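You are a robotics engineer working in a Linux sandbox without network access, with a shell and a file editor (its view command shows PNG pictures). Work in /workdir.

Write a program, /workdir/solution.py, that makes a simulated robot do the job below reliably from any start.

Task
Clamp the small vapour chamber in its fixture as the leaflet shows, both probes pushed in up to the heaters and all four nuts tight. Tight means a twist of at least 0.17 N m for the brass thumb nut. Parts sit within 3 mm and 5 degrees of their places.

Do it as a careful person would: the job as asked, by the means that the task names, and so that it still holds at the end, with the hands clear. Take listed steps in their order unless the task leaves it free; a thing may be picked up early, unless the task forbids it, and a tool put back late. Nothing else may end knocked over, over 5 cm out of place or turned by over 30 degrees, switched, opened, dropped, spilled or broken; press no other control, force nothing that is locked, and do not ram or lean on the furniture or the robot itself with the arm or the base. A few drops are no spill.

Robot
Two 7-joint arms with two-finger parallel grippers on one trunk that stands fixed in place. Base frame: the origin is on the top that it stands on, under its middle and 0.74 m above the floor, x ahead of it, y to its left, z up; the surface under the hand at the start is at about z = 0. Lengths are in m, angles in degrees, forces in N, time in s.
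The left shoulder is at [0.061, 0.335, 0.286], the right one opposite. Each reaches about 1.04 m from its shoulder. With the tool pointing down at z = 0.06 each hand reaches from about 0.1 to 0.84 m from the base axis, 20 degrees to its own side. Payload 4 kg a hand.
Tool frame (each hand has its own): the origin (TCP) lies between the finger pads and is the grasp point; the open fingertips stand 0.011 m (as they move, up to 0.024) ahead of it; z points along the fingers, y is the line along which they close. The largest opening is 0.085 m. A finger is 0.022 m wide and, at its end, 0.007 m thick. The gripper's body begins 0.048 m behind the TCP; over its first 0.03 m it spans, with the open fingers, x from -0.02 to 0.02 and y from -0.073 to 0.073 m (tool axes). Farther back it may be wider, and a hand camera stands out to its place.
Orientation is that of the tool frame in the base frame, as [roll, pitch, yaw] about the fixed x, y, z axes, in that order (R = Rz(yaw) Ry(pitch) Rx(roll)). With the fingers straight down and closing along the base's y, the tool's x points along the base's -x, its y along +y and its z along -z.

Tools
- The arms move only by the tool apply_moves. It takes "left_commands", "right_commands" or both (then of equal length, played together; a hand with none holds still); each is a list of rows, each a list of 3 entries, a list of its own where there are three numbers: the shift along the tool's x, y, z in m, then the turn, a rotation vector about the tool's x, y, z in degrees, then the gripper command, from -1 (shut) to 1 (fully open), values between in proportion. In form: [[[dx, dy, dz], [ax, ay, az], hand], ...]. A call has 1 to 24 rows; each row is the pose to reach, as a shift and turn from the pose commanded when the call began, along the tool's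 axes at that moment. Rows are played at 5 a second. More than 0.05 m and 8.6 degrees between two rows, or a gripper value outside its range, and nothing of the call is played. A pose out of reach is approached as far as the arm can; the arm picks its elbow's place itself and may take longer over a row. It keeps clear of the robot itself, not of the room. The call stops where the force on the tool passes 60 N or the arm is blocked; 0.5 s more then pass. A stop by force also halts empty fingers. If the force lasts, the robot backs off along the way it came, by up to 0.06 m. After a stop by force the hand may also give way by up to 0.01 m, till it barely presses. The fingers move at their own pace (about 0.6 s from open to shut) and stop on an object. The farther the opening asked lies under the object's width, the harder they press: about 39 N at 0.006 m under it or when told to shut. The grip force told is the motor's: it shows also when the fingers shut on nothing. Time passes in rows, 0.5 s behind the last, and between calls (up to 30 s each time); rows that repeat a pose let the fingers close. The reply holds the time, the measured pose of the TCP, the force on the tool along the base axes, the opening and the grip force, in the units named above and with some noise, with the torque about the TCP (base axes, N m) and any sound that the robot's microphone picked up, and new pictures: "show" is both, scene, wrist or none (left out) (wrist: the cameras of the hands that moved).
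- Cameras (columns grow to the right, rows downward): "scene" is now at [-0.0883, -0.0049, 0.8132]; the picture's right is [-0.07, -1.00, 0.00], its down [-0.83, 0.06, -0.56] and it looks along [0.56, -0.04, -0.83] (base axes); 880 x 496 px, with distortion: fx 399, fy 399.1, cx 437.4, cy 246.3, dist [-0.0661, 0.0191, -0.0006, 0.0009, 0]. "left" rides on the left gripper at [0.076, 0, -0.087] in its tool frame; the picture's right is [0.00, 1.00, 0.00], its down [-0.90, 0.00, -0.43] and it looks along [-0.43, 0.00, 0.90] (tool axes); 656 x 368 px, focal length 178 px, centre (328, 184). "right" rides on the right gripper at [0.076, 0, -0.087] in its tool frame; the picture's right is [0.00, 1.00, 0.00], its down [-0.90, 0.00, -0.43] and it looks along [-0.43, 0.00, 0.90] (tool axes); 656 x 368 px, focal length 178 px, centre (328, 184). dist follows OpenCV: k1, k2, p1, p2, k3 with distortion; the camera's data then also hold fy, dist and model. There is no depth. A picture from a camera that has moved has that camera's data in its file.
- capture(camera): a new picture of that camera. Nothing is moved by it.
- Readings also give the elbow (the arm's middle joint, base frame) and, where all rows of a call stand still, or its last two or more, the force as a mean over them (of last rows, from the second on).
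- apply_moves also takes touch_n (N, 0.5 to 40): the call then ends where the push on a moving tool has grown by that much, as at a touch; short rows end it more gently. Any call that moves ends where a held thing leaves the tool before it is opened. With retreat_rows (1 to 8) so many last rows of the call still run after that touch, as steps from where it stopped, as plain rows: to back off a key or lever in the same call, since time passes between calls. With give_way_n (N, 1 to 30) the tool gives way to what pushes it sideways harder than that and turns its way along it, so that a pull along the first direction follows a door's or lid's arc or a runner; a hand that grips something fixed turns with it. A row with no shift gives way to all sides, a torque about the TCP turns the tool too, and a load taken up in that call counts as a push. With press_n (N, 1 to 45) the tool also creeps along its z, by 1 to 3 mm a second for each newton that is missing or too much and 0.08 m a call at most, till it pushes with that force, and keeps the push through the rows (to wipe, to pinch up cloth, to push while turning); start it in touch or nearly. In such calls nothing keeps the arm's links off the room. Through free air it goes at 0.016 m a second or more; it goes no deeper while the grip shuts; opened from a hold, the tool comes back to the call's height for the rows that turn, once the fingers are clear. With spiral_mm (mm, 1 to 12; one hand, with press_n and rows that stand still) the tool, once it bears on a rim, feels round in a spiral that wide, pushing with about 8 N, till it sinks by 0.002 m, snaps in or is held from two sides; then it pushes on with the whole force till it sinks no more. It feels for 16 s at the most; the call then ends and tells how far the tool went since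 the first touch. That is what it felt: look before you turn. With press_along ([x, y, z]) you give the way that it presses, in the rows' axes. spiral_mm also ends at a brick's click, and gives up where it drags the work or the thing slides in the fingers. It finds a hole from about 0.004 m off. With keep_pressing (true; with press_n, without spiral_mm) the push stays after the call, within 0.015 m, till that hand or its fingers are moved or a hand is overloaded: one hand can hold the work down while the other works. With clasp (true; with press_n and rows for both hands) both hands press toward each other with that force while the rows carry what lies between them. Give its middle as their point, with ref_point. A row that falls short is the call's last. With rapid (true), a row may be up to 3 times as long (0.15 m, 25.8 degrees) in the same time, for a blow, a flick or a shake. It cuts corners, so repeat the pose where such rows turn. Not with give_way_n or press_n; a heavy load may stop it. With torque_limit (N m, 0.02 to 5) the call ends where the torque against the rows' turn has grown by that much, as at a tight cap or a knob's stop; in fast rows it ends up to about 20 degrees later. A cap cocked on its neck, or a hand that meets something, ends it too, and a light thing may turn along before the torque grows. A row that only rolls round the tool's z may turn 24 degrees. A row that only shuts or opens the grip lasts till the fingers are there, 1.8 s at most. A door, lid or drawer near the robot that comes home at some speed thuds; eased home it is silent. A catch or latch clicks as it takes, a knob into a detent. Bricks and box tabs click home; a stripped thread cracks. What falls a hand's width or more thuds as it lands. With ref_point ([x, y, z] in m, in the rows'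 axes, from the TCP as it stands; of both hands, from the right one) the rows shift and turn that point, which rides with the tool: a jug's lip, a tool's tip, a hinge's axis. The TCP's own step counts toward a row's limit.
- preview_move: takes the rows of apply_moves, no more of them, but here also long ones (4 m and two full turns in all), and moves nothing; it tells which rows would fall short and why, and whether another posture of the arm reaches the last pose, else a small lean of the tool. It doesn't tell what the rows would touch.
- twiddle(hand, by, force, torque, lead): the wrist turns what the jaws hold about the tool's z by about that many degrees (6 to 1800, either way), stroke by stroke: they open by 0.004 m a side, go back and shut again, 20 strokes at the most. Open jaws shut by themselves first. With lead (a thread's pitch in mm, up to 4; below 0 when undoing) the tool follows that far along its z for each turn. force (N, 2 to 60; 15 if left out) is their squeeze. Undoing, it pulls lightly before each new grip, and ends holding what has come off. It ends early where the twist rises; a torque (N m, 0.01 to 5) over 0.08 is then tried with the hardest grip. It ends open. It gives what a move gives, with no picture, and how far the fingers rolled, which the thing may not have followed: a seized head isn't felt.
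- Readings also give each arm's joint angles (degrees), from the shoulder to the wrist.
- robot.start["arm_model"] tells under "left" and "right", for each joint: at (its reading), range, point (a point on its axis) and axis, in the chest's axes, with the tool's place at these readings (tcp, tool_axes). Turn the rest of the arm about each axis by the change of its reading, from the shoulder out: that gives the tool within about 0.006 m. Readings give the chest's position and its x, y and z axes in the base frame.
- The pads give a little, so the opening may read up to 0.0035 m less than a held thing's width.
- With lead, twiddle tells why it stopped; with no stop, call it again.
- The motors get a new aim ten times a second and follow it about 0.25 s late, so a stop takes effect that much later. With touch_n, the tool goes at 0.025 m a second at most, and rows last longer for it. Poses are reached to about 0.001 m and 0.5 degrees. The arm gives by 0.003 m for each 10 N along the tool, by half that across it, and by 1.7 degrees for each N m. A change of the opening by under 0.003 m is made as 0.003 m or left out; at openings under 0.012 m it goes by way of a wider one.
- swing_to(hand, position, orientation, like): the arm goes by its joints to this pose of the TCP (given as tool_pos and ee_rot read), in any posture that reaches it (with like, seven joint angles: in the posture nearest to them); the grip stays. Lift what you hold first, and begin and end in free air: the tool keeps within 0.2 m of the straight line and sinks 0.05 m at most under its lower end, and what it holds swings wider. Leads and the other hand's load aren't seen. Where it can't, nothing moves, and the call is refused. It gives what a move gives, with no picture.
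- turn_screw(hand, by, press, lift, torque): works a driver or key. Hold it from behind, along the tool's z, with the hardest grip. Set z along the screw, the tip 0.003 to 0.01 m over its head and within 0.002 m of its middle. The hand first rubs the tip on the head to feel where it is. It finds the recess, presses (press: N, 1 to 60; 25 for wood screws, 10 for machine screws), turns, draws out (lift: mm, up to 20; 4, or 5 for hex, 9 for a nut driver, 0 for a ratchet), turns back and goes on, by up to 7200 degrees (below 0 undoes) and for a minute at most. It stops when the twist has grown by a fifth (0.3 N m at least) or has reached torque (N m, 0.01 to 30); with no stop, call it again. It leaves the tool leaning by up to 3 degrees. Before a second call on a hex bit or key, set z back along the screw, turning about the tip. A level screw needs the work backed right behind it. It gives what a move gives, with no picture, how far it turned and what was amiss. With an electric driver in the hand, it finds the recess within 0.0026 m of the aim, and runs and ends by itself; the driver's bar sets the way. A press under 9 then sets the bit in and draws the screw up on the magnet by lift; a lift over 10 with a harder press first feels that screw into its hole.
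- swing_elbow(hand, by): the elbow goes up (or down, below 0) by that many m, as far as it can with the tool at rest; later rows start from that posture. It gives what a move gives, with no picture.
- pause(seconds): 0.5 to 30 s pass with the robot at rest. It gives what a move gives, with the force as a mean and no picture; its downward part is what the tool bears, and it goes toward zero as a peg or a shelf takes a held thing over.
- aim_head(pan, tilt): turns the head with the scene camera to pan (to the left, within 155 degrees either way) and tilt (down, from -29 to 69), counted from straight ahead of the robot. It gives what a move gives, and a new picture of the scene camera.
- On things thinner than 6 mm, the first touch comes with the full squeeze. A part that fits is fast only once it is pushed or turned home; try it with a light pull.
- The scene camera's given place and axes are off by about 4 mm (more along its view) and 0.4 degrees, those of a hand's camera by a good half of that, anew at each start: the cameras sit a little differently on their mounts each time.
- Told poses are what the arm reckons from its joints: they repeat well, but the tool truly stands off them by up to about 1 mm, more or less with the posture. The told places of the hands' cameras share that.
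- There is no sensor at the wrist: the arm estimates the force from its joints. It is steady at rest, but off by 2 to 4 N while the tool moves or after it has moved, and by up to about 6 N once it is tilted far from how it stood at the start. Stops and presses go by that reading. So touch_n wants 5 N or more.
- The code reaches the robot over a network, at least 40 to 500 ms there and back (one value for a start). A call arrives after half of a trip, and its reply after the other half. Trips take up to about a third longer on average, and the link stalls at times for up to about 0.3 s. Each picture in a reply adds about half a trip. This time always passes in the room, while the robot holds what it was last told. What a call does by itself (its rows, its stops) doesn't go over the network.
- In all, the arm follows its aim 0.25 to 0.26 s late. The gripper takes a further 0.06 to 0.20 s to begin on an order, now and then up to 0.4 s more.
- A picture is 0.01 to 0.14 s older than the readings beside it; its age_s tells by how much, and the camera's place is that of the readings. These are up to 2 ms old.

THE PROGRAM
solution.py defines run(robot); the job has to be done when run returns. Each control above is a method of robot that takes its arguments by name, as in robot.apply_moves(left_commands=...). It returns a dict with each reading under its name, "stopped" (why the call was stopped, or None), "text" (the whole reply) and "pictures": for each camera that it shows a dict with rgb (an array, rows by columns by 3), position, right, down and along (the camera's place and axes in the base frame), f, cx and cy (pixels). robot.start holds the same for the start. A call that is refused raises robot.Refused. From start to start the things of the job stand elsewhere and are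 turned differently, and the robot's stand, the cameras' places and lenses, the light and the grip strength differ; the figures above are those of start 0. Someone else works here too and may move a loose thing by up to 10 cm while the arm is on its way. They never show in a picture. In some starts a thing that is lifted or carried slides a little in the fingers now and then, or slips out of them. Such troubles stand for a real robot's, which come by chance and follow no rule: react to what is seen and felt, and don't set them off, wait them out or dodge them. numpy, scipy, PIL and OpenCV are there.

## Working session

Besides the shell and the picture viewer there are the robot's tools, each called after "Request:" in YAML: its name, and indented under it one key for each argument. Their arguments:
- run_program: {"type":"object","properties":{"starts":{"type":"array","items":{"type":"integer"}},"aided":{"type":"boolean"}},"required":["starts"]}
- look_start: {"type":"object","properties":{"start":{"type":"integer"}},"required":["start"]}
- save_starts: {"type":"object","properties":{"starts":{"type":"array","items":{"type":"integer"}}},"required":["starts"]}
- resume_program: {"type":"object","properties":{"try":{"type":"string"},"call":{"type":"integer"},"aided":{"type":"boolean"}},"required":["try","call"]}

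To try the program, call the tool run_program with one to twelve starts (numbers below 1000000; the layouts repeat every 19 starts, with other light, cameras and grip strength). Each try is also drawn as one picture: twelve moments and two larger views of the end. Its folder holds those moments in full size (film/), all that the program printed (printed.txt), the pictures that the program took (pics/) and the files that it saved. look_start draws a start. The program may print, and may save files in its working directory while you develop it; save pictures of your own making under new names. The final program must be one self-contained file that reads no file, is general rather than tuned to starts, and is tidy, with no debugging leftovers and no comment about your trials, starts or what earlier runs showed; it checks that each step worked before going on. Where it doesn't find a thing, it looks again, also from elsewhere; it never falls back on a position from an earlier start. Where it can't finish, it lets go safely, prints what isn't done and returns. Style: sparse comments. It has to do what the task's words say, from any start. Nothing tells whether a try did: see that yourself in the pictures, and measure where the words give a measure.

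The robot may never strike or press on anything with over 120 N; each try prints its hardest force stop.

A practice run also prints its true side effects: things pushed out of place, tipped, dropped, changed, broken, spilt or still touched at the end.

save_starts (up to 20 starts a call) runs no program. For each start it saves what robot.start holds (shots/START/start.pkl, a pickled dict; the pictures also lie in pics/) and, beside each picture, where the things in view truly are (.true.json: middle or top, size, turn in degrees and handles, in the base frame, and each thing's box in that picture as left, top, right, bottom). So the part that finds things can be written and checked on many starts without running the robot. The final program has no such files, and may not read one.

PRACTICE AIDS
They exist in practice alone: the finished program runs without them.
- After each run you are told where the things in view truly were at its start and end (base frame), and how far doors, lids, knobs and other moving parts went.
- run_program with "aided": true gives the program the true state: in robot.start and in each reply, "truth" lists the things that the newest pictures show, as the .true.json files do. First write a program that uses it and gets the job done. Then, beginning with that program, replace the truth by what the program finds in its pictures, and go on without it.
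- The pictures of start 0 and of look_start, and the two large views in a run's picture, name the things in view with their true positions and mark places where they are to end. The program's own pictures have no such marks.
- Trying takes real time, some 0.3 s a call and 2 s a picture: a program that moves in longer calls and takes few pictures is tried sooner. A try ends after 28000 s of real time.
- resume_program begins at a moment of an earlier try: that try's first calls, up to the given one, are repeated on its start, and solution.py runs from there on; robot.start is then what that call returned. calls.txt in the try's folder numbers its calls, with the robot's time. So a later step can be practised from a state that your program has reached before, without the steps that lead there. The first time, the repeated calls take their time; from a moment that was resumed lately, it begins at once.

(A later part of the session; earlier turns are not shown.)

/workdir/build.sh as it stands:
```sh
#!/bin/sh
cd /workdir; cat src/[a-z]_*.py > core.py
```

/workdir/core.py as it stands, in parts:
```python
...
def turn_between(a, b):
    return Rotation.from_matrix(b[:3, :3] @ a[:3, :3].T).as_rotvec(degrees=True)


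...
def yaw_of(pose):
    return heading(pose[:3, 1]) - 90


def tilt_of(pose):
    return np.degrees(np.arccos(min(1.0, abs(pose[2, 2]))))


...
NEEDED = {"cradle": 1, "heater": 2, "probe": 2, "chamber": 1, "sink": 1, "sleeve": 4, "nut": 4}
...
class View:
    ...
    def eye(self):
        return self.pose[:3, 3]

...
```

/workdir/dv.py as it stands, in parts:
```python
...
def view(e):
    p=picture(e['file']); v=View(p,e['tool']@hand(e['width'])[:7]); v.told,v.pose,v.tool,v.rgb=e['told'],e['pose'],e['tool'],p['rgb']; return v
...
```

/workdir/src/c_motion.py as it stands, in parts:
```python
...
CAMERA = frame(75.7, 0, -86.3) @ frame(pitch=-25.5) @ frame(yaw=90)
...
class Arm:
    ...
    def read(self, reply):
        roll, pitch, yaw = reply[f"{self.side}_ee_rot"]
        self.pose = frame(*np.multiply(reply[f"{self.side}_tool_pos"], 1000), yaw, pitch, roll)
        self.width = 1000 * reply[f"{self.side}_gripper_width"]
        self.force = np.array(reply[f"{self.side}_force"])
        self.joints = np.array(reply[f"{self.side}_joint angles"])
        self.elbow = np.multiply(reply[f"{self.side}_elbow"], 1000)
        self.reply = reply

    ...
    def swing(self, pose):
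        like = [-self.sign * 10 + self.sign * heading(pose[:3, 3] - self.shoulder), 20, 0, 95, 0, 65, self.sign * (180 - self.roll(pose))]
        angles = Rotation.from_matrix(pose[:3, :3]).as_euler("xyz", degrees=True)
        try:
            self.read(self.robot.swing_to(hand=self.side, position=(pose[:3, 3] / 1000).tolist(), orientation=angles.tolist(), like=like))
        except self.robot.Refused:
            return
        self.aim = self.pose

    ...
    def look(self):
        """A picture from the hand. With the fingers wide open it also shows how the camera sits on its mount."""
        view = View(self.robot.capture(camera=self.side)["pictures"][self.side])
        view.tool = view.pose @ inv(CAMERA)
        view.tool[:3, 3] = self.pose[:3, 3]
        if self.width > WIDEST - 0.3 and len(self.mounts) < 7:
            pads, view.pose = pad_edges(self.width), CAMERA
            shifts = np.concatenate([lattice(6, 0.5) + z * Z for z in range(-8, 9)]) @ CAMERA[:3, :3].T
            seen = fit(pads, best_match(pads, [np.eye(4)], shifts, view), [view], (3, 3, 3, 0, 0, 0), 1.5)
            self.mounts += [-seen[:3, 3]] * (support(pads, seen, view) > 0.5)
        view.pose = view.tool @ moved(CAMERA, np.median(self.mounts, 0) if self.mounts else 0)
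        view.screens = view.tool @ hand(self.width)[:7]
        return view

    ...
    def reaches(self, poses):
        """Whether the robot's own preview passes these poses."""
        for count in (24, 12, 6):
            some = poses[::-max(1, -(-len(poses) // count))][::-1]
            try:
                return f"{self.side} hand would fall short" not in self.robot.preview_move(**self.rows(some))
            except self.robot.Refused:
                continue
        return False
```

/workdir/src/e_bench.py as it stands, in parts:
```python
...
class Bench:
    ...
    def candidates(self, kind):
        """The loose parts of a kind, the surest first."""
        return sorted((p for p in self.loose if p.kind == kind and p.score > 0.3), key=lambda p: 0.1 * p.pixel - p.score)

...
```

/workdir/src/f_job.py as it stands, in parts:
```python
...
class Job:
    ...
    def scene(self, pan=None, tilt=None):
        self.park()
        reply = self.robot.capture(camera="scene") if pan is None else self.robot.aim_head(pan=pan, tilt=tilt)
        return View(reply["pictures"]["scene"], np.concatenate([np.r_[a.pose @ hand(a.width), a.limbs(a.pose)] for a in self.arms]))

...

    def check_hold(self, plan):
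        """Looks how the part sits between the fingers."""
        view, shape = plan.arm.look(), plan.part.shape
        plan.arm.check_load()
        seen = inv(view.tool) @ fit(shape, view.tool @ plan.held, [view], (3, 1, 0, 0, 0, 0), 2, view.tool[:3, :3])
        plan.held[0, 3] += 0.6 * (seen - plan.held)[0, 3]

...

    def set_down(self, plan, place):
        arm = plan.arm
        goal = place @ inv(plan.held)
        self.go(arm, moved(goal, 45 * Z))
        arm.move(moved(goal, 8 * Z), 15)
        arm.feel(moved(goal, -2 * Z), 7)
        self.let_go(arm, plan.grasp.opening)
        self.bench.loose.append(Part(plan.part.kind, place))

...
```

```bash
cd /workdir && sed -i 's/like = \[-self.sign \* 10 + self.sign \* heading/like = [-self.sign * heading/' src/c_motion.py && cat > tmp/harness.py <<'E'


import pickle, time, sys, traceback
np.set_printoptions(precision=1, suppress=True, linewidth=200)
LOG, STATE = [], {'t': 0.0, 'n': 0}
def say(*a):
    with open('trace.txt', 'a') as f: print(f"{STATE['n']:4d} {STATE['t']:6.1f}", *a, file=f)
def rel(a, b):
    d = inv(a) @ b
    return np.r_[d[:3, 3], turn_between(np.eye(4), d)]
def brief(x):
    if isinstance(x, Arm): return x.side[0].upper()
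    if isinstance(x, Step): return x.name
    if isinstance(x, Part): return f'{x.kind}{x.spot} y{yaw_of(x.pose):.0f} t{tilt_of(x.pose):.0f} s{x.score:.2f} p{x.pixel:.1f}'
    if isinstance(x, Plan): return f'<{brief(x.arm)} c{x.cost:.1f} {brief(x.part)} w{x.grasp.width} p{x.grasp.pitch} {"direct" if x.direct else "via"+str(x.place[:2,3])}>'
    if isinstance(x, np.ndarray) and x.shape == (4, 4): return f'{x[:3, 3]}y{yaw_of(x):.0f}t{tilt_of(x):.0f}'
    if isinstance(x, np.ndarray) and x.size < 8: return str(x)
    if isinstance(x, (str, int, float, bool, np.bool_, type(None))): return str(x)[:12]
    return ''
class Spy:
    def __init__(self, robot): self.r = robot; self.start = robot.start; self.Refused = robot.Refused
    def __getattr__(self, name):
        def call(**k):
            STATE['n'] += 1
            try: r = getattr(self.r, name)(**k)
            except self.r.Refused as e:
                say('REFUSED', name, str(e)[:200]); raise
            STATE['t'] = r.get('time', STATE['t']); STATE['reply'] = r
            odd = {a: b for a, b in r.items() if not a.startswith(('left_', 'right_', 'chest', 'head', 'time', 'text', 'pictures', 'truth', 'stopped'))}
            if name == 'preview_move':
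                if 'every row' not in r['text']: say('PREVIEW', r['text'][:220].replace('\n', ' '))
            elif r.get('stopped') or odd:
                s = 'left' if 'left_commands' in k or k.get('hand') == 'left' else 'right'
                if not ('touch_n' in k and 'touch' in str(r['stopped']) and not odd):
                    say('  .', name, str(r.get('stopped'))[:160], str(odd)[:300], r.get(s + '_tool_pos'), r.get(s + '_force'), r.get(s + '_moment'), r.get(s + '_gripper_width'))
            if name in ('swing_to', 'aim_head'): say('  .', name, k)
            return r
        return call
def traced(cls, name, after=None):
    f = getattr(cls, name)
    def g(self, *a, **k):
        t0 = time.process_time()
        try: r = f(self, *a, **k)
        except Trouble as e:
            say('TROUBLE in', name, e); raise
        text = after(self, r, *a) if after else ' '.join(map(brief, a)) + ' -> ' + brief(r)
        if text: say(name, text, f'cpu{time.process_time() - t0:.0f}' * (time.process_time() - t0 > 3))
        return r
    setattr(cls, name, g)
def logged(self, view):
    job = STATE['job']; fr = sys._getframe(2); names = []
    plan = None
    while fr:
        if fr.f_code.co_name not in ('g', 'look', 'call'): names.append(fr.f_code.co_name)
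        plan = plan or fr.f_locals.get('plan')
        fr = fr.f_back
    LOG.append(dict(tag='/'.join(names[:2]), n=STATE['n'], side=self.side, told=view.tool @ CAMERA, pose=view.pose, tool=view.tool, width=self.width,
                    truth=STATE['reply'].get('truth'), fixture=job.bench.fixture, leaflet=job.bench.leaflet, filled=list(job.bench.filled),
                    loose=[(p.kind, p.pose, p.score, p.pixel) for p in job.bench.loose],
                    plan=plan and dict(kind=plan.part.kind, pick=plan.pick, place=plan.place, held=plan.held.copy())))
    pickle.dump(LOG, open('log.pkl', 'wb'))
def census(job):
    return ' '.join(f'{k}:' + ','.join(f'{p.score:.1f}' for p in job.bench.candidates(k)) for k in NEEDED)
def instrument():
    traced(Arm, 'look', logged)
    traced(Arm, 'feel', lambda s, r, goal, *a: f'{rel(goal, s.pose)} F{s.force}')
    traced(Job, 'gauge', lambda s, r, arm: f'{brief(arm)} {brief(s.bench.fixture)} leaflet {brief(s.bench.leaflet)} mount {np.median(arm.mounts, 0)} {census(s)}')
    traced(Job, 'plan', lambda s, r, part, *a: brief(r) if r else 'NONE ' + brief(part))
    traced(Job, 'agrees', lambda s, r, plan, part, v: f'{r} {brief(part)}')
    traced(Job, 'take', lambda s, r, plan: f'w{plan.arm.width:.1f} held {rel(inv(plan.grasp.offset), plan.held)} j{plan.arm.joints.round()}')
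    traced(Job, 'check_hold', lambda s, r, plan: f'w{plan.arm.width:.1f} {rel(inv(plan.grasp.offset), plan.held)}')
    traced(Job, 'insert', lambda s, r, plan, step: f'{step.name} {rel(s.bench.fixture @ plan.place, plan.arm.pose @ plan.held)}')
    for n in ('inspect', 'swing', 'sits', 'set_down', 'recover', 'screw'): traced(Job, n)
    init = Job.__init__
    def keep(self, robot): init(self, robot); STATE['job'] = self
    Job.__init__ = keep
plain_run = run
def run(robot):
    instrument()
    try: plain_run(Spy(robot))
    except Exception: say(traceback.format_exc()); print(traceback.format_exc()[-600:])
    say('END cpu', round(time.process_time()))
E
cat > mk.sh <<'E'
#!/bin/sh
# dev build: core + harness
cd /workdir; sh build.sh; cat core.py tmp/harness.py $1 > solution.py; python3 -c "import solution"
E
sh mk.sh
```

```text
(no output)
```

Request:
run_program:
  starts: [6,2]
  aided: true

```text
start 6: the program ran to its end; ended at 948 s after 758 calls; force stops 0; side effects: none; picture: runs/014_start6/film.png
truly, at the start (base frame, m): heater cradle middle [0.202, 0.136, 0.009], turned -125.0 degrees; copper heater middle [0.272, 0.401, 0.012], turned 112.0 degrees; thermocouple probe middle [0.317, -0.159, 0.008], turned 170.0 degrees; copper heater middle [0.308, 0.255, 0.012], turned -153.0 degrees; thermocouple probe middle [0.4, -0.152, 0.008], turned 15.0 degrees; small vapour chamber middle [0.451, 0.174, 0.002], turned -90.0 degrees; flanged heat sink middle [0.428, 0.361, 0.016], turned -16.0 degrees; spacer sleeve middle [0.303, -0.299, 0.013], turned -100.0 degrees; spacer sleeve middle [0.328, 0.154, 0.013], turned 135.0 degrees; spacer sleeve middle [0.213, -0.179, 0.013], turned 161.0 degrees; spacer sleeve middle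 [0.436, 0.013, 0.013], turned 40.0 degrees; brass thumb nut middle [0.361, -0.366, 0.009], turned 100.0 degrees; brass thumb nut middle [0.456, 0.071, 0.009], turned -77.0 degrees; brass thumb nut middle [0.496, -0.318, 0.009], turned -21.0 degrees; brass thumb nut middle [0.206, -0.127, 0.009], turned -5.0 degrees; test stack leaflet middle [0.61, 0.022, 0.133], turned -92.0 degrees
truly, at the end (base frame, m): heater cradle middle [0.37, 0.01, 0.021], turned -90.0 degrees; thermocouple probe middle [0.321, 0.03, 0.02], turned -90.0 degrees; thermocouple probe middle [0.321, -0.01, 0.02], turned -90.0 degrees; flanged heat sink middle [0.369, 0.01, 0.061], turned -90.0 degrees; spacer sleeve middle [0.398, -0.052, 0.066], turned -84.0 degrees; spacer sleeve middle [0.397, 0.072, 0.066], turned 135.0 degrees; spacer sleeve middle [0.341, 0.072, 0.066], turned 176.0 degrees; spacer sleeve middle [0.436, 0.013, 0.013], turned 40.0 degrees; brass thumb nut middle [0.361, -0.366, 0.009], turned 100.0 degrees; brass thumb nut middle [0.456, 0.071, 0.009], turned -77.0 degrees; brass thumb nut middle [0.496, -0.318, 0.009], turned -21.0 degrees; brass thumb nut middle [0.206, -0.127, 0.009], turned -5.0 degrees
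heater 1: the fingers closed to 0 mm on the heater
sleeve 4: no sleeve can be taken
sleeve 4: no sleeve can be taken
sleeve 4: no sleeve can be taken
sleeve 4: no sleeve can be taken
sleeve 4: no sleeve can be taken
sleeve 4: no sleeve can be taken
Not finished: the sleeve 4 is not in place.

start 2: the program ran to its end; ended at 407 s after 307 calls; force stops 0; side effects: none; picture: runs/014_start2/film.png
truly, at the start (base frame, m): heater cradle middle [0.242, 0.247, 0.009], turned 53.0 degrees; copper heater middle [0.26, 0.403, 0.012], turned 146.0 degrees; thermocouple probe middle [0.33, -0.477, 0.008], turned -168.0 degrees; copper heater middle [0.391, 0.32, 0.012], turned 98.0 degrees; thermocouple probe middle [0.422, -0.263, 0.008], turned -156.0 degrees; small vapour chamber middle [0.432, 0.208, 0.002], turned -83.0 degrees; flanged heat sink middle [0.567, 0.413, 0.016], turned -71.0 degrees; spacer sleeve middle [0.258, -0.276, 0.013], turned 167.0 degrees; spacer sleeve middle [0.179, -0.325, 0.013], turned 114.0 degrees; spacer sleeve middle [0.226, -0.186, 0.013], turned -122.0 degrees; spacer sleeve middle [0.254, -0.328, 0.013], turned -73.0 degrees; brass thumb nut middle [0.45, -0.042, 0.009], turned -136.0 degrees; brass thumb nut middle [0.466, -0.172, 0.009], turned -126.0 degrees; brass thumb nut middle [0.229, -0.06, 0.009], turned -28.0 degrees; brass thumb nut middle [0.312, -0.26, 0.009], turned 155.0 degrees; test stack leaflet middle [0.601, 0.04, 0.133], turned -89.0 degrees
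truly, at the end (base frame, m): heater cradle middle [0.37, 0.01, 0.021], turned 90.0 degrees; thermocouple probe middle [0.321, -0.01, 0.02], turned -90.0 degrees; thermocouple probe middle [0.321, 0.031, 0.02], turned -90.0 degrees; flanged heat sink middle [0.369, 0.009, 0.061], turned -90.0 degrees; spacer sleeve middle [0.258, -0.276, 0.013], turned 167.0 degrees; spacer sleeve middle [0.179, -0.325, 0.013], turned 114.0 degrees; spacer sleeve middle [0.226, -0.186, 0.013], turned -122.0 degrees; spacer sleeve middle [0.342, 0.072, 0.066], turned -42.0 degrees; brass thumb nut middle [0.45, -0.042, 0.009], turned -136.0 degrees; brass thumb nut middle [0.466, -0.172, 0.009], turned -126.0 degrees; brass thumb nut middle [0.229, -0.06, 0.009], turned -28.0 degrees; brass thumb nut middle [0.312, -0.26, 0.009], turned 155.0 degrees
chamber: the part has slipped out of the fingers
heat sink: the part has slipped out of the fingers
sleeve 2: the left arm finds no way
sleeve 2: the left arm finds no way
sleeve 2: the left arm finds no way
sleeve 2: the left arm finds no way
sleeve 2: the left arm finds no way
sleeve 2: the left arm finds no way
Not finished: the sleeve 2 is not in place.
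```

```bash
cd /workdir; cut -c1-230 runs/014_start2/trace.txt | grep -v " feel \| agrees True\| sits .*True\|check_hold" | head -90
```

```text
   1    1.0   . apply_moves None {"left joints allow a turn about the tool's z of": [50.0, -360.0]} [0.397, 0.3718, 0.3699] [0.1, -0.7, -0.4] [0.12, -0.02, -0.07] 0.0853
   2    2.0   . apply_moves None {"right joints allow a turn about the tool's z of": [320.0, -40.0]} [0.369, -0.073, 0.3703] [-1.7, 0.9, -1.1] [-0.15, -0.09, -0.15] 0.0853
   4    6.6   . apply_moves None {"left joints allow a turn about the tool's z of": [170.0, -250.0]} [0.2521, 0.5697, 0.37] [-0.8, -2.9, -1.8] [0.58, 0.05, -0.07] 0.0853
   5    8.0   . apply_moves None {"left joints allow a turn about the tool's z of": [180.0, -230.0]} [0.2299, 0.6002, 0.3701] [1.2, -1.5, -0.8] [0.18, 0.08, 0.08] 0.0853
   7    9.1   . apply_moves None {"left joints allow a turn about the tool's z of": [180.0, -230.0]} [0.23, 0.6, 0.37] [1.1, -1.5, -0.6] [0.2, 0.06, 0.08] 0.0853
   9   14.5   . apply_moves None {"right joints allow a turn about the tool's z of": [240.0, -110.0]} [0.2485, -0.5307, 0.3699] [-0.6, 0.5, -0.2] [-0.11, 0.15, -0.07] 0.0853
  10   15.9   . apply_moves None {"right joints allow a turn about the tool's z of": [230.0, -110.0]} [0.2301, -0.5999, 0.37] [-0.7, 0.2, 0.1] [-0.04, 0.14, -0.09] 0.0853
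  12   16.9   . apply_moves None {"right joints allow a turn about the tool's z of": [230.0, -110.0]} [0.2303, -0.5995, 0.3701] [-0.6, 0.2, 0.1] [-0.04, 0.15, -0.1] 0.0853
  13   16.9   . capture None {'taken': ''} None None None None
  15   22.7   . apply_moves None {"left joints allow a turn about the tool's z of": [180.0, -230.0]} [0.3367, 0.0126, 0.2137] [0.9, -0.8, -0.4] [0.06, 0.25, 0.05] 0.0853
  16   22.7   . capture None {'taken': ''} None None None None
  18   26.1   . apply_moves None {"left joints allow a turn about the tool's z of": [90.0, -320.0]} [0.3571, 0.0292, 0.1287] [0.6, -0.2, 0.8] [0.03, 0.12, -0.03] 0.0853
  19   26.1   . capture None {'taken': ''} None None None None
  21   31.0   . apply_moves None {"left joints allow a turn about the tool's z of": [250.0, -160.0]} [0.3304, -0.0021, 0.1285] [0.8, 0.4, -1.6] [0.02, 0.22, 0.06] 0.0853
  22   32.0   . apply_moves None {"left joints allow a turn about the tool's z of": [260.0, -150.0]} [0.3291, -0.0035, 0.1286] [0.9, 1.0, -2.1] [-0.21, 0.17, 0.13] 0.0853
  23   32.0   . capture None {'taken': ''} None None None None
  23   32.0 gauge L [369.3  10.1   0.7]y-0t0 leaflet [503.6  36.8   0. ]y1t0 mount [-0.2  1.6 -1.9] cradle:0.9 heater:0.8,0.4 probe:0.9 chamber:1.0 sink:0.7 sleeve:0.7,0.7,0.6,0.6 nut:0.8,0.8,0.8,0.8 
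  25   37.2   . apply_moves None {"left joints allow a turn about the tool's z of": [180.0, -230.0]} [0.23, 0.6006, 0.3699] [-0.1, -1.1, -0.6] [0.22, -0.27, 0.11] 0.0853
  27   41.9   . apply_moves None {"right joints allow a turn about the tool's z of": [250.0, -230.0]} [0.3459, 0.0088, 0.2143] [-1.6, -1.0, 1.0] [0.11, 0.0, -0.1] 0.0853
  28   41.9   . capture None {'taken': ''} None None None None
  30   45.8   . apply_moves None {"right joints allow a turn about the tool's z of": [160.0, -310.0]} [0.3261, 0.0181, 0.1298] [-1.1, 0.6, -0.4] [0.02, -0.06, -0.04] 0.0853
  31   45.8   . capture None {'taken': ''} None None None None
  33   50.8   . apply_moves None {"right joints allow a turn about the tool's z of": [330.0, -140.0]} [0.3639, -0.0035, 0.1298] [-0.1, -0.4, -1.4] [0.01, 0.04, -0.06] 0.0853
  34   51.5   . apply_moves None {"right joints allow a turn about the tool's z of": [330.0, -140.0]} [0.3636, -0.0034, 0.1297] [-1.0, -0.7, -1.3] [0.04, -0.06, -0.05] 0.0853
  35   51.5   . capture None {'taken': ''} None None None None
  35   51.5 gauge R [369.7  10.2   0.5]y-0t0 leaflet [505.5  39.8   0. ]y1t0 mount [ 3.3 -1.7 -2.4] cradle:0.9 heater:0.4 probe:0.9,0.6,0.6 chamber:0.5 sink:0.7 sleeve:0.7,0.5,0.5,0.4 nut:0.8,0.8,0.7,0.7 
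  35   51.5 plan <R c4.0 cradle[242.  245.5   9. ] y52 t0 s0.93 p1.0 w50 p0 direct> 
  37   56.2   . apply_moves None {"right joints allow a turn about the tool's z of": [180.0, -230.0]} [0.2415, 0.2458, 0.074] [-0.9, -0.2, 0.1] [0.04, 0.0, -0.01] 0.0799
  38   56.2   . capture None {'taken': ''} None None None None
  39   58.0   . apply_moves None {"right joints allow a turn about the tool's z of": [180.0, -230.0]} [0.242, 0.2473, 0.067] [-2.7, 0.0, 0.2] [0.04, -0.28, -0.06] 0.0599
  40   60.8   . apply_moves None {"right joints allow a turn about the tool's z of": [190.0, -230.0]} [0.2416, 0.2474, 0.0268] [-1.5, -0.9, 1.1] [0.27, -0.09, -0.04] 0.0599
  41   61.7   . apply_moves None {"right joints allow a turn about the tool's z of": [190.0, -230.0]} [0.2416, 0.2473, 0.027] [-1.6, -1.0, 1.1] [0.27, -0.12, -0.06] 0.0599
  42   63.6   . apply_moves None {"right joints allow a turn about the tool's z of": [190.0, -230.0]} [0.2416, 0.2474, 0.027] [-2.5, -0.8, 2.1] [0.05, -0.16, -0.08] 0.05
  43   65.0   . apply_moves None {"right joints allow a turn about the tool's z of": [180.0, -230.0]} [0.2412, 0.2472, 0.0718] [-1.0, -0.9, -1.6] [0.08, -0.02, -0.06] 0.05
  43   65.0 take w50.0 held [ 0.3  0.  -0.5  0.   0.   0. ] j[ 63.  55. -20.  67.  18.  61. -32.] 
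  45   67.7   . apply_moves None {"right joints allow a turn about the tool's z of": [270.0, -190.0]} [0.37, 0.0103, 0.101] [-0.6, -1.1, -1.0] [0.18, -0.01, -0.01] 0.05
  46   68.9   . apply_moves None {"right joints allow a turn about the tool's z of": [270.0, -190.0]} [0.3694, 0.0107, 0.0807] [-1.3, -0.7, -0.1] [0.09, -0.13, -0.06] 0.05
  47   68.9   . capture None {'taken': ''} None None None None
  48   70.0   . apply_moves None {"right joints allow a turn about the tool's z of": [270.0, -190.0]} [0.3697, 0.0098, 0.0763] [-2.5, 0.5, -1.1] [-0.04, -0.21, -0.04] 0.05
  49   70.8   . apply_moves None {"right joints allow a turn about the tool's z of": [270.0, -190.0]} [0.3695, 0.0108, 0.0761] [-2.2, 0.8, -0.9] [-0.08, -0.2, -0.02] 0.05
  50   71.6   . apply_moves None {"right joints allow a turn about the tool's z of": [270.0, -190.0]} [0.3696, 0.0107, 0.0761] [-2.3, 0.7, -0.8] [-0.08, -0.23, -0.02] 0.05
  51   72.4   . apply_moves None {"right joints allow a turn about the tool's z of": [270.0, -190.0]} [0.3696, 0.0097, 0.0759] [-1.9, 0.1, -1.1] [0.01, -0.12, -0.02] 0.05
  52   73.1   . apply_moves None {"right joints allow a turn about the tool's z of": [270.0, -190.0]} [0.3695, 0.0098, 0.0759] [-2.0, 0.2, -1.2] [0.01, -0.13, -0.01] 0.05
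  53   76.2   . apply_moves stopped in row 11 (right hand): the force on the tool changed by as much as was asked; the commanded pose now lies on the row's line, as far along as the tool g {"right joints allow a turn about the too
  53   76.2 insert cradle [-0.   0.7 -0.3 -0.1 -0.1 -0.1] 
  54   77.4   . apply_moves None {"right joints allow a turn about the tool's z of": [270.0, -190.0]} [0.3705, 0.0103, 0.0386] [-1.7, -0.5, 0.2] [0.03, -0.07, 0.09] 0.0556
  55   79.2   . apply_moves None {"right joints allow a turn about the tool's z of": [270.0, -190.0]} [0.3702, 0.0103, 0.0869] [-0.7, -0.2, -1.1] [0.15, 0.06, -0.01] 0.0556
  56   79.2   . capture None {'taken': ''} None None None None
  56   79.2 plan <R c10.2 heater[259.9 402.6  11.5] y57 t0 s0.69 p1.3 w20 p-12 direct> 
  58   83.0   . apply_moves None {"right joints allow a turn about the tool's z of": [160.0, -210.0]} [0.2505, 0.3884, 0.0861] [0.4, -0.9, -0.5] [0.16, 0.18, -0.02] 0.0556
  59   83.0   . capture None {'taken': ''} None None None None
  59   83.0 agrees False heater[390.7 319.8  11.5] y8 t0 s0.87 p1.0 
  60   84.5   . apply_moves None {"right joints allow a turn about the tool's z of": [160.0, -210.0]} [0.2516, 0.39, 0.079] [-0.3, -1.0, -1.3] [0.16, 0.03, -0.01] 0.0297
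  61   87.2   . apply_moves None {"right joints allow a turn about the tool's z of": [160.0, -210.0]} [0.2561, 0.3963, 0.0399] [-1.9, -0.2, 0.1] [0.03, -0.17, -0.13] 0.0297
  62   88.2   . apply_moves None {"right joints allow a turn about the tool's z of": [160.0, -210.0]} [0.2561, 0.3964, 0.0401] [-1.8, -0.1, 0.0] [0.03, -0.16, -0.15] 0.0297
  63   89.4   . apply_moves None {"right joints allow a turn about the tool's z of": [160.0, -210.0]} [0.2561, 0.3963, 0.0401] [-1.9, -0.2, 0.3] [0.04, -0.19, -0.16] 0.02
  64   90.8   . apply_moves None {"right joints allow a turn about the tool's z of": [160.0, -210.0]} [0.2562, 0.3965, 0.0843] [-0.7, -0.4, -0.4] [0.1, -0.04, -0.03] 0.02
  64   90.8 take w20.0 held [-0.1  0.   0.2  0.   0.   0. ] j[ 72.  67. -16.  36.  20.  68. -27.] 
  66   95.6   . apply_moves None {"right joints allow a turn about the tool's z of": [310.0, -190.0]} [0.362, -0.134, 0.1601] [-0.7, 0.1, -0.5] [-0.01, 0.02, -0.19] 0.02
  67   97.4   . apply_moves None {"right joints allow a turn about the tool's z of": [280.0, -190.0]} [0.3694, 0.0232, 0.0964] [-0.5, -1.0, -1.4] [0.2, 0.0, -0.12] 0.02
  68   98.5   . apply_moves None {"right joints allow a turn about the tool's z of": [280.0, -190.0]} [0.369, 0.0227, 0.0756] [-1.2, -1.4, -2.3] [0.16, -0.05, -0.03] 0.02
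  69   98.5   . capture None {'taken': ''} None None None None
  70   99.7   . apply_moves None {"right joints allow a turn about the tool's z of": [280.0, -190.0]} [0.3699, 0.0231, 0.0715] [-1.1, -0.1, -0.2] [-0.08, -0.06, -0.03] 0.02
  71  100.4   . apply_moves None {"right joints allow a turn about the tool's z of": [280.0, -190.0]} [0.37, 0.0231, 0.0716] [-0.9, -0.2, -0.1] [-0.1, -0.05, -0.02] 0.02
  72  101.2   . apply_moves None {"right joints allow a turn about the tool's z of": [280.0, -190.0]} [0.3699, 0.0231, 0.0716] [-0.9, -0.1, -0.2] [-0.08, -0.06, -0.02] 0.02
  73  102.0   . apply_moves None {"right joints allow a turn about the tool's z of": [280.0, -190.0]} [0.3699, 0.0231, 0.0716] [-1.0, -0.3, -0.2] [-0.05, -0.08, -0.04] 0.02
  74  102.8   . apply_moves None {"right joints allow a turn about the tool's z of": [280.0, -190.0]} [0.3694, 0.022, 0.0719] [-0.4, -1.1, -0.8] [0.11, 0.07, -0.02] 0.02
  75  104.8   . apply_moves stopped in row 6 (right hand): the force on the tool changed by as much as was asked; the commanded pose now lies on the row's line, as far along as the tool go {"right joints allow a turn about the too
  75  104.8 insert heater 1 [-0.5 -0.3 -0.1  0.  -0.1  0. ] 
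  76  106.0   . apply_moves None {"right joints allow a turn about the tool's z of": [280.0, -190.0]} [0.3694, 0.0234, 0.0579] [-0.6, -1.8, -0.6] [0.27, -0.02, 0.06] 0.0248
  77  107.8   . apply_moves None {"right joints allow a turn about the tool's z of": [280.0, -190.0]} [0.3693, 0.0129, 0.1051] [0.7, -1.5, -0.7] [0.24, 0.24, -0.05] 0.0248
  78  107.8   . capture None {'taken': ''} None None None None
  78  107.8 plan <L c6.1 heater[390.7 319.8  11.5] y8 t0 s0.87 p1.0 w20 p0 direct> 
  80  112.2   . apply_moves None {"right joints allow a turn about the tool's z of": [230.0, -110.0]} [0.2302, -0.6002, 0.37] [-1.3, 0.2, 0.7] [-0.03, -0.04, -0.11] 0.0248
  82  115.4   . apply_moves None {"left joints allow a turn about the tool's z of": [170.0, -330.0]} [0.3905, 0.3234, 0.087] [0.2, -0.8, -1.1] [0.18, 0.02, 0.0] 0.0551
  83  115.4   . capture None {'taken': ''} None None None None
  84  116.8   . apply_moves None {"left joints allow a turn about the tool's z of": [170.0, -330.0]} [0.3903, 0.3235, 0.0795] [0.8, -2.0, -0.1] [0.43, -0.07, -0.01] 0.0305
  85  119.6   . apply_moves None {"left joints allow a turn about the tool's z of": [170.0, -330.0]} [0.3906, 0.3236, 0.0396] [1.4, -1.8, 0.3] [0.18, 0.05, 0.05] 0.0305
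  86  120.6   . apply_moves None {"left joints allow a turn about the tool's z of": [170.0, -330.0]} [0.3908, 0.3238, 0.0398] [1.4, -1.8, 0.2] [0.18, 0.06, 0.05] 0.0305
  87  121.4   . apply_moves None {"left joints allow a turn about the tool's z of": [170.0, -330.0]} [0.3908, 0.3238, 0.0397] [1.4, -1.8, 0.3] [0.18, 0.05, 0.06] 0.0305
  88  122.2   . apply_moves None {"left joints allow a turn about the tool's z of": [170.0, -330.0]} [0.3893, 0.3224, 0.0408] [0.9, 0.2, -1.0] [0.0, 0.18, -0.01] 0.0305
  89  123.1   . apply_moves None {"left joints allow a turn about the tool's z of": [170.0, -330.0]} [0.3907, 0.3225, 0.0407] [1.1, -1.3, -0.3] [0.22, 0.05, -0.07] 0.0305
  90  124.5   . apply_moves None {"left joints allow a turn about the tool's z of": [170.0, -330.0]} [0.3907, 0.3226, 0.0417] [-0.1, -1.3, 0.8] [0.14, -0.07, -0.17] 0.02
  91  125.9   . apply_moves None {"left joints allow a turn about the tool's z of": [170.0, -330.0]} [0.3908, 0.3226, 0.0866] [-0.3, -0.1, -2.7] [-0.01, 0.07, 0.01] 0.02
  91  125.9 take w20.0 held [-0.   0.   0.3  0.   0.   0. ] j[-36.  36. -52. 124.  44.  41.  36.] 
  93  129.4   . apply_moves None {"left joints allow a turn about the tool's z of": [190.0, -270.0]} [0.3704, -0.0062, 0.0947] [1.2, -0.9, -2.8] [0.11, 0.03, 0.03] 0.02
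  94  130.6   . apply_moves None {"left joints allow a turn about the tool's z of": [190.0, -270.0]} [0.3704, -0.0056, 0.0744] [1.1, -1.3, -0.2] [0.06, 0.07, 0.07] 0.02
  95  130.6   . capture None {'taken': ''} None None None None
  96  131.7   . apply_moves None {"left joints allow a turn about the tool's z of": [190.0, -270.0]} [0.3707, -0.0056, 0.0717] [0.8, -1.6, 2.5] [0.36, 0.16, -0.01] 0.02
  97  132.4   . apply_moves None {"left joints allow a turn about the tool's z of": [190.0, -270.0]} [0.3693, -0.0068, 0.0706] [0.9, -2.0, -1.3] [0.36, 0.05, 0.07] 0.02
```

```bash
cd /workdir && cut -c1-200 runs/014_start6/trace.txt | head -40;  cut -c1-200 runs/014_start6/trace.txt | grep -A14 "sits sleeve 3"
```

```text
   1    1.0   . apply_moves None {"left joints allow a turn about the tool's z of": [340.0, -60.0]} [0.4897, 0.4717, 0.3701] [0.1, 0.5, -0.4] [0.04, -0.07, -0.03] 0.0852
   2    2.1   . apply_moves None {"right joints allow a turn about the tool's z of": [340.0, -40.0]} [0.4532, -0.0753, 0.37] [2.8, -1.1, -0.2] [0.15, 0.45, 0.05] 0.0852
   4    6.7   . apply_moves None {"left joints allow a turn about the tool's z of": [140.0, -200.0]} [0.2634, 0.5835, 0.37] [0.3, -1.6, 2.4] [0.53, 0.09, 0.13] 0.0852
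   5    8.1   . apply_moves None {"left joints allow a turn about the tool's z of": [110.0, -230.0]} [0.2305, 0.6002, 0.37] [1.4, -0.8, 1.8] [0.32, 0.13, 0.05] 0.0852
   7    9.1   . apply_moves None {"left joints allow a turn about the tool's z of": [110.0, -230.0]} [0.2308, 0.6002, 0.37] [1.5, -0.7, 1.8] [0.31, 0.13, 0.05] 0.0852
   9   13.7   . apply_moves None {"right joints allow a turn about the tool's z of": [240.0, -110.0]} [0.2585, -0.5319, 0.3694] [1.3, -2.9, 0.1] [0.29, 0.32, 0.12] 0.0852
  10   15.2   . apply_moves None {"right joints allow a turn about the tool's z of": [230.0, -110.0]} [0.2296, -0.6001, 0.3698] [-0.1, -1.0, -2.1] [0.07, 0.0, -0.04] 0.0852
  12   16.2   . apply_moves None {"right joints allow a turn about the tool's z of": [230.0, -110.0]} [0.2298, -0.6002, 0.3697] [-0.3, -1.0, -2.0] [0.06, -0.01, -0.04] 0.0852
  13   16.2   . capture None {'taken': ''} None None None None
  15   21.8   . apply_moves None {"left joints allow a turn about the tool's z of": [250.0, -230.0]} [0.3465, 0.0081, 0.2135] [0.3, -0.1, 1.2] [0.13, 0.09, 0.0] 0.0852
  16   21.8   . capture None {'taken': ''} None None None None
  18   25.1   . apply_moves None {"left joints allow a turn about the tool's z of": [160.0, -310.0]} [0.3576, 0.0295, 0.1286] [-0.6, -1.6, 2.7] [0.31, -0.18, 0.06] 0.0852
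  19   25.1   . capture None {'taken': ''} None None None None
  21   29.9   . apply_moves None {"left joints allow a turn about the tool's z of": [320.0, -150.0]} [0.3319, -0.0016, 0.1292] [-2.0, 1.4, 0.3] [0.03, -0.43, -0.02] 0.0852
  22   30.9   . apply_moves None {"left joints allow a turn about the tool's z of": [330.0, -140.0]} [0.33, -0.0035, 0.1293] [-1.4, 1.5, 1.1] [0.08, -0.33, -0.05] 0.0852
  23   30.9   . capture None {'taken': ''} None None None None
  23   30.9 gauge L [369.8  11.   -0.5]y0t0 leaflet [513.6  26.    0. ]y-2t0 mount [ 1.6 -3.2 -0.6] cradle:1.0 heater:0.3 probe:0.9 chamber:0.9 sink:0.9 sleeve:0.9,0.9,0.8,0.8 nut:0.8,0.7,0.7,0.7,0.5 
  25   36.2   . apply_moves None {"left joints allow a turn about the tool's z of": [180.0, -230.0]} [0.2295, 0.5999, 0.3699] [-1.3, -1.0, -1.2] [0.35, -0.41, 0.15] 0.0852
  27   40.2   . apply_moves None {"right joints allow a turn about the tool's z of": [250.0, -230.0]} [0.3464, 0.0106, 0.2127] [-1.3, -2.2, -0.6] [0.18, -0.16, -0.04] 0.0852
  28   40.2   . capture None {'taken': ''} None None None None
  30   43.3   . apply_moves None {"right joints allow a turn about the tool's z of": [160.0, -310.0]} [0.3253, 0.0187, 0.1285] [0.7, -1.0, -0.7] [0.04, 0.13, 0.1] 0.0852
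  31   43.3   . capture None {'taken': ''} None None None None
  33   48.1   . apply_moves None {"right joints allow a turn about the tool's z of": [330.0, -140.0]} [0.3638, -0.0028, 0.1281] [-0.1, -1.8, -1.7] [0.12, 0.04, -0.02] 0.0852
  34   48.9   . apply_moves None {"right joints allow a turn about the tool's z of": [330.0, -140.0]} [0.3638, -0.0026, 0.1282] [0.1, -1.9, -1.7] [0.11, 0.05, -0.03] 0.0852
  35   48.9   . capture None {'taken': ''} None None None None
  35   48.9 gauge R [369.5  10.9   0. ]y0t0 leaflet [514.2  28.6   0. ]y-2t0 mount [-1.4 -1.4  4. ] cradle:1.0 heater:0.7,0.3 probe:0.9,0.8 chamber:0.8 sink:0.5 sleeve:0.8,0.7,0.7,0.6 nut:0.8,0.7,0.7,
  35   48.9 plan <R c4.0 cradle[201.7 136.    9. ] y55 t0 s0.98 p1.3 w50 p0 direct> 
  37   55.5   . apply_moves None {"right joints allow a turn about the tool's z of": [220.0, -240.0]} [0.2614, 0.0341, 0.1219] [0.4, -1.5, -0.9] [0.15, 0.18, 0.04] 0.0801
  38   57.0   . apply_moves None {"right joints allow a turn about the tool's z of": [190.0, -250.0]} [0.2011, 0.1357, 0.0739] [-1.4, -2.3, 0.5] [0.19, -0.13, 0.07] 0.0801
  39   57.0   . capture None {'taken': ''} None None None None
  39   57.0 agrees True cradle[201.5 136.    9. ] y55 t0 s0.99 p0.9 
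  40   58.3   . apply_moves None {"right joints allow a turn about the tool's z of": [190.0, -250.0]} [0.2017, 0.1364, 0.0659] [-0.4, -2.0, -0.4] [0.16, 0.02, 0.02] 0.06
  41   61.0   . apply_moves None {"right joints allow a turn about the tool's z of": [200.0, -250.0]} [0.2013, 0.1362, 0.0263] [1.0, -2.9, 1.4] [0.26, 0.31, 0.0] 0.06
  41   61.0 feel [ 0.1 -0.3 -0.3  0.1 -0.  -0.1] F[ 1.  -2.9  1.4] 
  42   62.0   . apply_moves None {"right joints allow a turn about the tool's z of": [200.0, -250.0]} [0.2014, 0.1363, 0.0266] [0.9, -3.0, 1.4] [0.27, 0.28, 0.0] 0.06
  43   62.7   . apply_moves None {"right joints allow a turn about the tool's z of": [200.0, -250.0]} [0.2015, 0.1362, 0.0254] [0.7, -3.4, 0.6] [0.33, 0.13, 0.06] 0.06
  44   64.4   . apply_moves None {"right joints allow a turn about the tool's z of": [200.0, -250.0]} [0.2014, 0.1362, 0.0254] [0.3, -3.5, 1.1] [0.32, 0.1, 0.05] 0.05
  45   65.9   . apply_moves None {"right joints allow a turn about the tool's z of": [190.0, -250.0]} [0.2018, 0.1356, 0.0707] [-0.9, -0.4, -1.8] [0.01, -0.15, -0.07] 0.05
  45   65.9 take w50.0 held [0.2 0.  0.6 0.  0.  0. ] j[ 56.  44. -28.  96.  26.  47. -40.] 
  47   68.3   . apply_moves None {"right joints allow a turn about the tool's z of": [270.0, -190.0]} [0.3692, 0.0106, 0.0993] [-0.2, -2.1, -0.4] [0.16, 0.12, 0.17] 0.05
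 312  378.0 sits sleeve 3  -> True 
 312  378.0 plan <L c5.7 sleeve[436.7  14.9  13. ] y0 t0 s0.74 p1.4 w16 p0 direct> 
 314  382.4   . apply_moves None {"left joints allow a turn about the tool's z of": [260.0, -190.0]} [0.4366, 0.0144, 0.0859] [-0.9, -0.3, 1.0] [0.14, -0.26, 0.01] 0.0547
 315  382.4   . capture None {'taken': ''} None None None None
 317  384.6   . apply_moves None {"left joints allow a turn about the tool's z of": [230.0, -230.0]} [0.4325, 0.0189, 0.194] [-1.0, -0.6, 0.7] [0.3, -0.22, -0.03] 0.0852
 318  384.6   . capture None {'taken': ''} None None None None
 318  384.6 inspect [436.7  14.9   0. ] 280 -> None 
 320  388.8   . apply_moves None {"left joints allow a turn about the tool's z of": [110.0, -230.0]} [0.23, 0.6, 0.3696] [0.3, -1.0, 1.5] [0.22, -0.01, 0.23] 0.0852
 321  389.9   . aim_head {'pan': 0, 'tilt': 60}
 322  391.5   . aim_head {'pan': -35, 'tilt': 62}
 322  391.5 plan <L c8.7 sleeve[434.1 -56.3  13. ] y0 t0 s0.77 p2.5 w16 p0 direct> 
 324  396.7   . apply_moves None {"left joints allow a turn about the tool's z of": [250.0, -190.0]} [0.4338, -0.0561, 0.0857] [0.7, -0.7, 2.2] [0.24, -0.15, 0.23] 0.0553
 325  396.7   . capture None {'taken': ''} None None None None
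 327  398.5   . apply_moves None {"left joints allow a turn about the tool's z of": [220.0, -220.0]} [0.4297, -0.0532, 0.194] [-0.2, -1.0, -0.5] [0.28, -0.12, -0.07] 0.0852
 328  398.5   . capture None {'taken': ''} None None None None
```

```bash
cd /workdir && sed -i "s/not a.startswith(('left_', 'right_', 'chest', 'head', 'time', 'text', 'pictures', 'truth', 'stopped'))/not a.startswith(('left', 'right', 'chest', 'head', 'time', 'text', 'pictures', 'truth', 'stopped', 'taken'))/; s/'touch' in str(r\['stopped'\])/'as was asked' in str(r['stopped'])/" tmp/harness.py && cat > tr.sh <<'E'
#!/bin/sh
# tr.sh RUN_startS [from to]
f=$(ls -d /workdir/runs/$1*|head -1)/trace.txt
grep -v "\. apply_moves None\|capture None\|as was asked" $f | awk -v a=${2:-0} -v b=${3:-99999} '$1>=a && $1<=b' | cut -c1-${W:-190}
E
chmod +x tr.sh; ./tr.sh 014_start2 140 290 | sed 's/{"left.*"//' | head -60; cat runs/014_start2/calls.txt | sed -n '150,156p'
```

```text
 141  180.8 agrees True probe[ 325. -453.    8.] y-78 t0 s0.84 p1.0 
 143  184.9 feel [ 0.3 -0.3  0.4 -0.2 -0.1 -0.2] F[-1.4 -0.4  0.6] 
 146  188.6 take w15.9 held [-0.2  0.   0.4  0.   0.   0. ] j[-19.  24.   8. 133.  -8.  24. -45.] 
 150  193.5 check_hold w15.9 [-0.2  0.   0.4  0.   0.   0. ] 
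 156  199.6 feel [-2.1  0.3  0.8 -0.1 -0.3 -0.1] F[-3.4  0.   0.5] 
 156  199.6 insert probe 2 [ 1.  -0.   0.  -0.1  0.3  0.1] 
 159  202.5 sits probe 2  -> True 
 159  202.5 plan <R c3.1 chamber[430.3 214.    1. ] y-83 t0 s0.84 p1.2 w80 p0 via[-183.   40.]> 
 162  205.7 agrees True chamber[430.8 215.    1. ] y-83 t0 s0.94 p0.9 
 164  210.0 feel [-1.1  0.2  1.4 -0.1 -0.1 -0.2] F[-0.5  0.   0. ] 
 170  216.9   . apply_moves stopped in row 4 (right hand): the held thing left the tool; the commanded pose is now the measured one {"right joints allow a turn about the tool's z of": [140.0
 170  216.9 TROUBLE in take the part has slipped out of the fingers
 172  220.3 recover  -> None 
 176  228.8   . aim_head {'pan': 0, 'tilt': 60}
 177  230.3   . aim_head {'pan': -35, 'tilt': 62}
 178  232.4   . aim_head {'pan': 35, 'tilt': 62}
 178  232.4 plan <R c5.0 chamber[423.5 212.2   1. ] y-83 t0 s0.93 p2.6 w80 p0 via[-183.   40.]> 
 182  238.6 agrees True chamber[429.2 215.2   1. ] y-83 t0 s0.92 p0.9 
 184  243.3 feel [-0.3  0.5  0.4 -0.1 -0.   0.1] F[-2.3 -0.5  0.1] 
 187  247.3 take w79.9 held [-0.   0.2  0.1  0.   0.   0. ] j[ 49.  62. -20.  52.  19.  68. -58.] 
 191  253.6 feel [ 0.4 -0.6 -1.7  0.   0.   0. ] F[-2.2  0.   3.2] 
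 193  256.9 set_down <R c5.0 chamber[429.2 215.2   1. ] y-83 t0 s0.92 p0.9 w80 p0 via[-183.   40.]> [186.8  50.6   2.8]y0t0 -> None 
 193  256.9 plan <R c3.2 chamber[186.8  50.6   2.8] y0 t0 s1.00 p1.0 w50 p0 direct> 
 196  260.2 agrees True chamber[185.8  50.7   1. ] y0 t0 s0.88 p1.0 
 198  264.5 feel [ 0.4  0.2  0.1 -0.2 -0.   0.2] F[-1.5 -0.1  0.1] 
 201  268.6 take w50.0 held [0.2 0.  0.  0.  0.  0. ] j[ 34.  50. -60. 113.  56.  53.  56.] 
 205  273.7 check_hold w50.0 [0.1 0.  0.  0.  0.  0. ] 
 211  279.3 feel [ 0.2 -0.  -1.3 -0.   0.  -0.1] F[-2.2 -1.9  4. ] 
 211  279.3 insert chamber [-0.1  0.4 -1.2  0.   0.   0.1] 
 214  282.7 sits chamber  -> True 
 214  282.7 plan <L c4.4 sink[570.3 408.9   4. ] y-251 t0 s0.79 p1.6 w49 p0 direct> 
 219  290.2 agrees True sink[565.7 414.1   4. ] y-252 t0 s0.81 p1.0 
 221  294.6 feel [ 0.4 -0.6 -1.  -0.  -0.1 -0.1] F[-0.1 -0.3 -0.1] 
 228  302.0 take w50.0 held [-0.5  0.  -0.1  0.   0.   0. ] j[-19.  43. -16.  90.  15.  49.  69.] 
 230  303.9   . apply_moves stopped in row 6 (left hand): the held thing left the tool; the commanded pose is now the measured one : [170.0, 
 230  303.9 TROUBLE in insert the part has slipped out of the fingers
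 232  307.1 recover  -> None 
 235  311.6   . aim_head {'pan': 0, 'tilt': 60}
 236  313.1   . aim_head {'pan': -35, 'tilt': 62}
 237  315.2   . aim_head {'pan': 35, 'tilt': 62}
 237  315.2 plan <L c4.4 sink[494.7 328.2   4. ] y-254 t0 s0.82 p2.8 w49 p0 direct> 
 240  318.5 agrees True sink[499.  330.4   4. ] y-255 t0 s0.75 p1.0 
 242  322.7 feel [ 0.2 -0.  -0.   0.2 -0.  -0.2] F[ 0.7 -0.9  0.7] 
 245  326.9 take w50.0 held [ 0.2  0.  -0.   0.   0.   0. ] j[-10.  36. -14. 106.  12.  40.  64.] 
 249  331.0 check_hold w50.0 [ 0.4  0.  -0.   0.   0.   0. ] 
 251  335.3 feel [ 0.4  0.3 -3.7  0.1  0.2 -0.1] F[ 1.2 -1.3 -2.3] 
 251  335.3 insert heat sink [-0.5  0.2  0.7 -0.1  0.2  0.1] 
 254  338.3 sits heat sink  -> True 
 254  338.3 plan <L c4.2 sleeve[ 253.3 -327.    13. ] y0 t0 s0.91 p0.9 w16 p0 direct> 
 257  343.4 agrees False sleeve[ 178.5 -324.2   13. ] y0 t0 s0.89 p0.9 
 257  343.4 agrees False sleeve[ 257.9 -275.2   13. ] y0 t0 s0.86 p1.1 
 257  343.4 agrees True sleeve[ 253.6 -327.2   13. ] y0 t0 s0.83 p1.0 
 259  347.4 feel [-0.6 -0.1  0.2 -0.  -0.   0.2] F[ 1.1 -3.4 -0.1] 
 262  351.4 take w15.9 held [-0.4  0.   0.1  0.   0.   0. ] j[ 67.  66. -24.  39.  22.  78.  38.] 
 266  356.0 check_hold w15.9 [-0.7  0.   0.1  0.   0.   0. ] 
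 272  363.1 feel [-0.5  0.  -3.  -0.1 -0.2 -0.1] F[-0.2 -2.2  0.9] 
 272  363.1 insert sleeve 1 [ 0.2 -0.2  0.2  0.1 -0.2  0.1] 
 275  366.1 sits sleeve 1  -> True 
 275  366.1 plan <L c5.8 sleeve[ 178.5 -324.2   13. ] y0 t0 s0.89 p0.9 w16 p0 direct> 
 278  371.7   . swing_to {'hand': 'left', 'position': [0.1253353254770928, -0.04135280699859101, 0.37], 'orientation': [-180.0, 0.0, -120.00000000000001], 'like': [np.float64(79.348790241788
150 193.6 s capture
151 194.7 s apply_moves
152 195.4 s apply_moves
153 196.2 s apply_moves
154 197.0 s apply_moves
155 197.8 s apply_moves
156 199.6 s apply_moves
```

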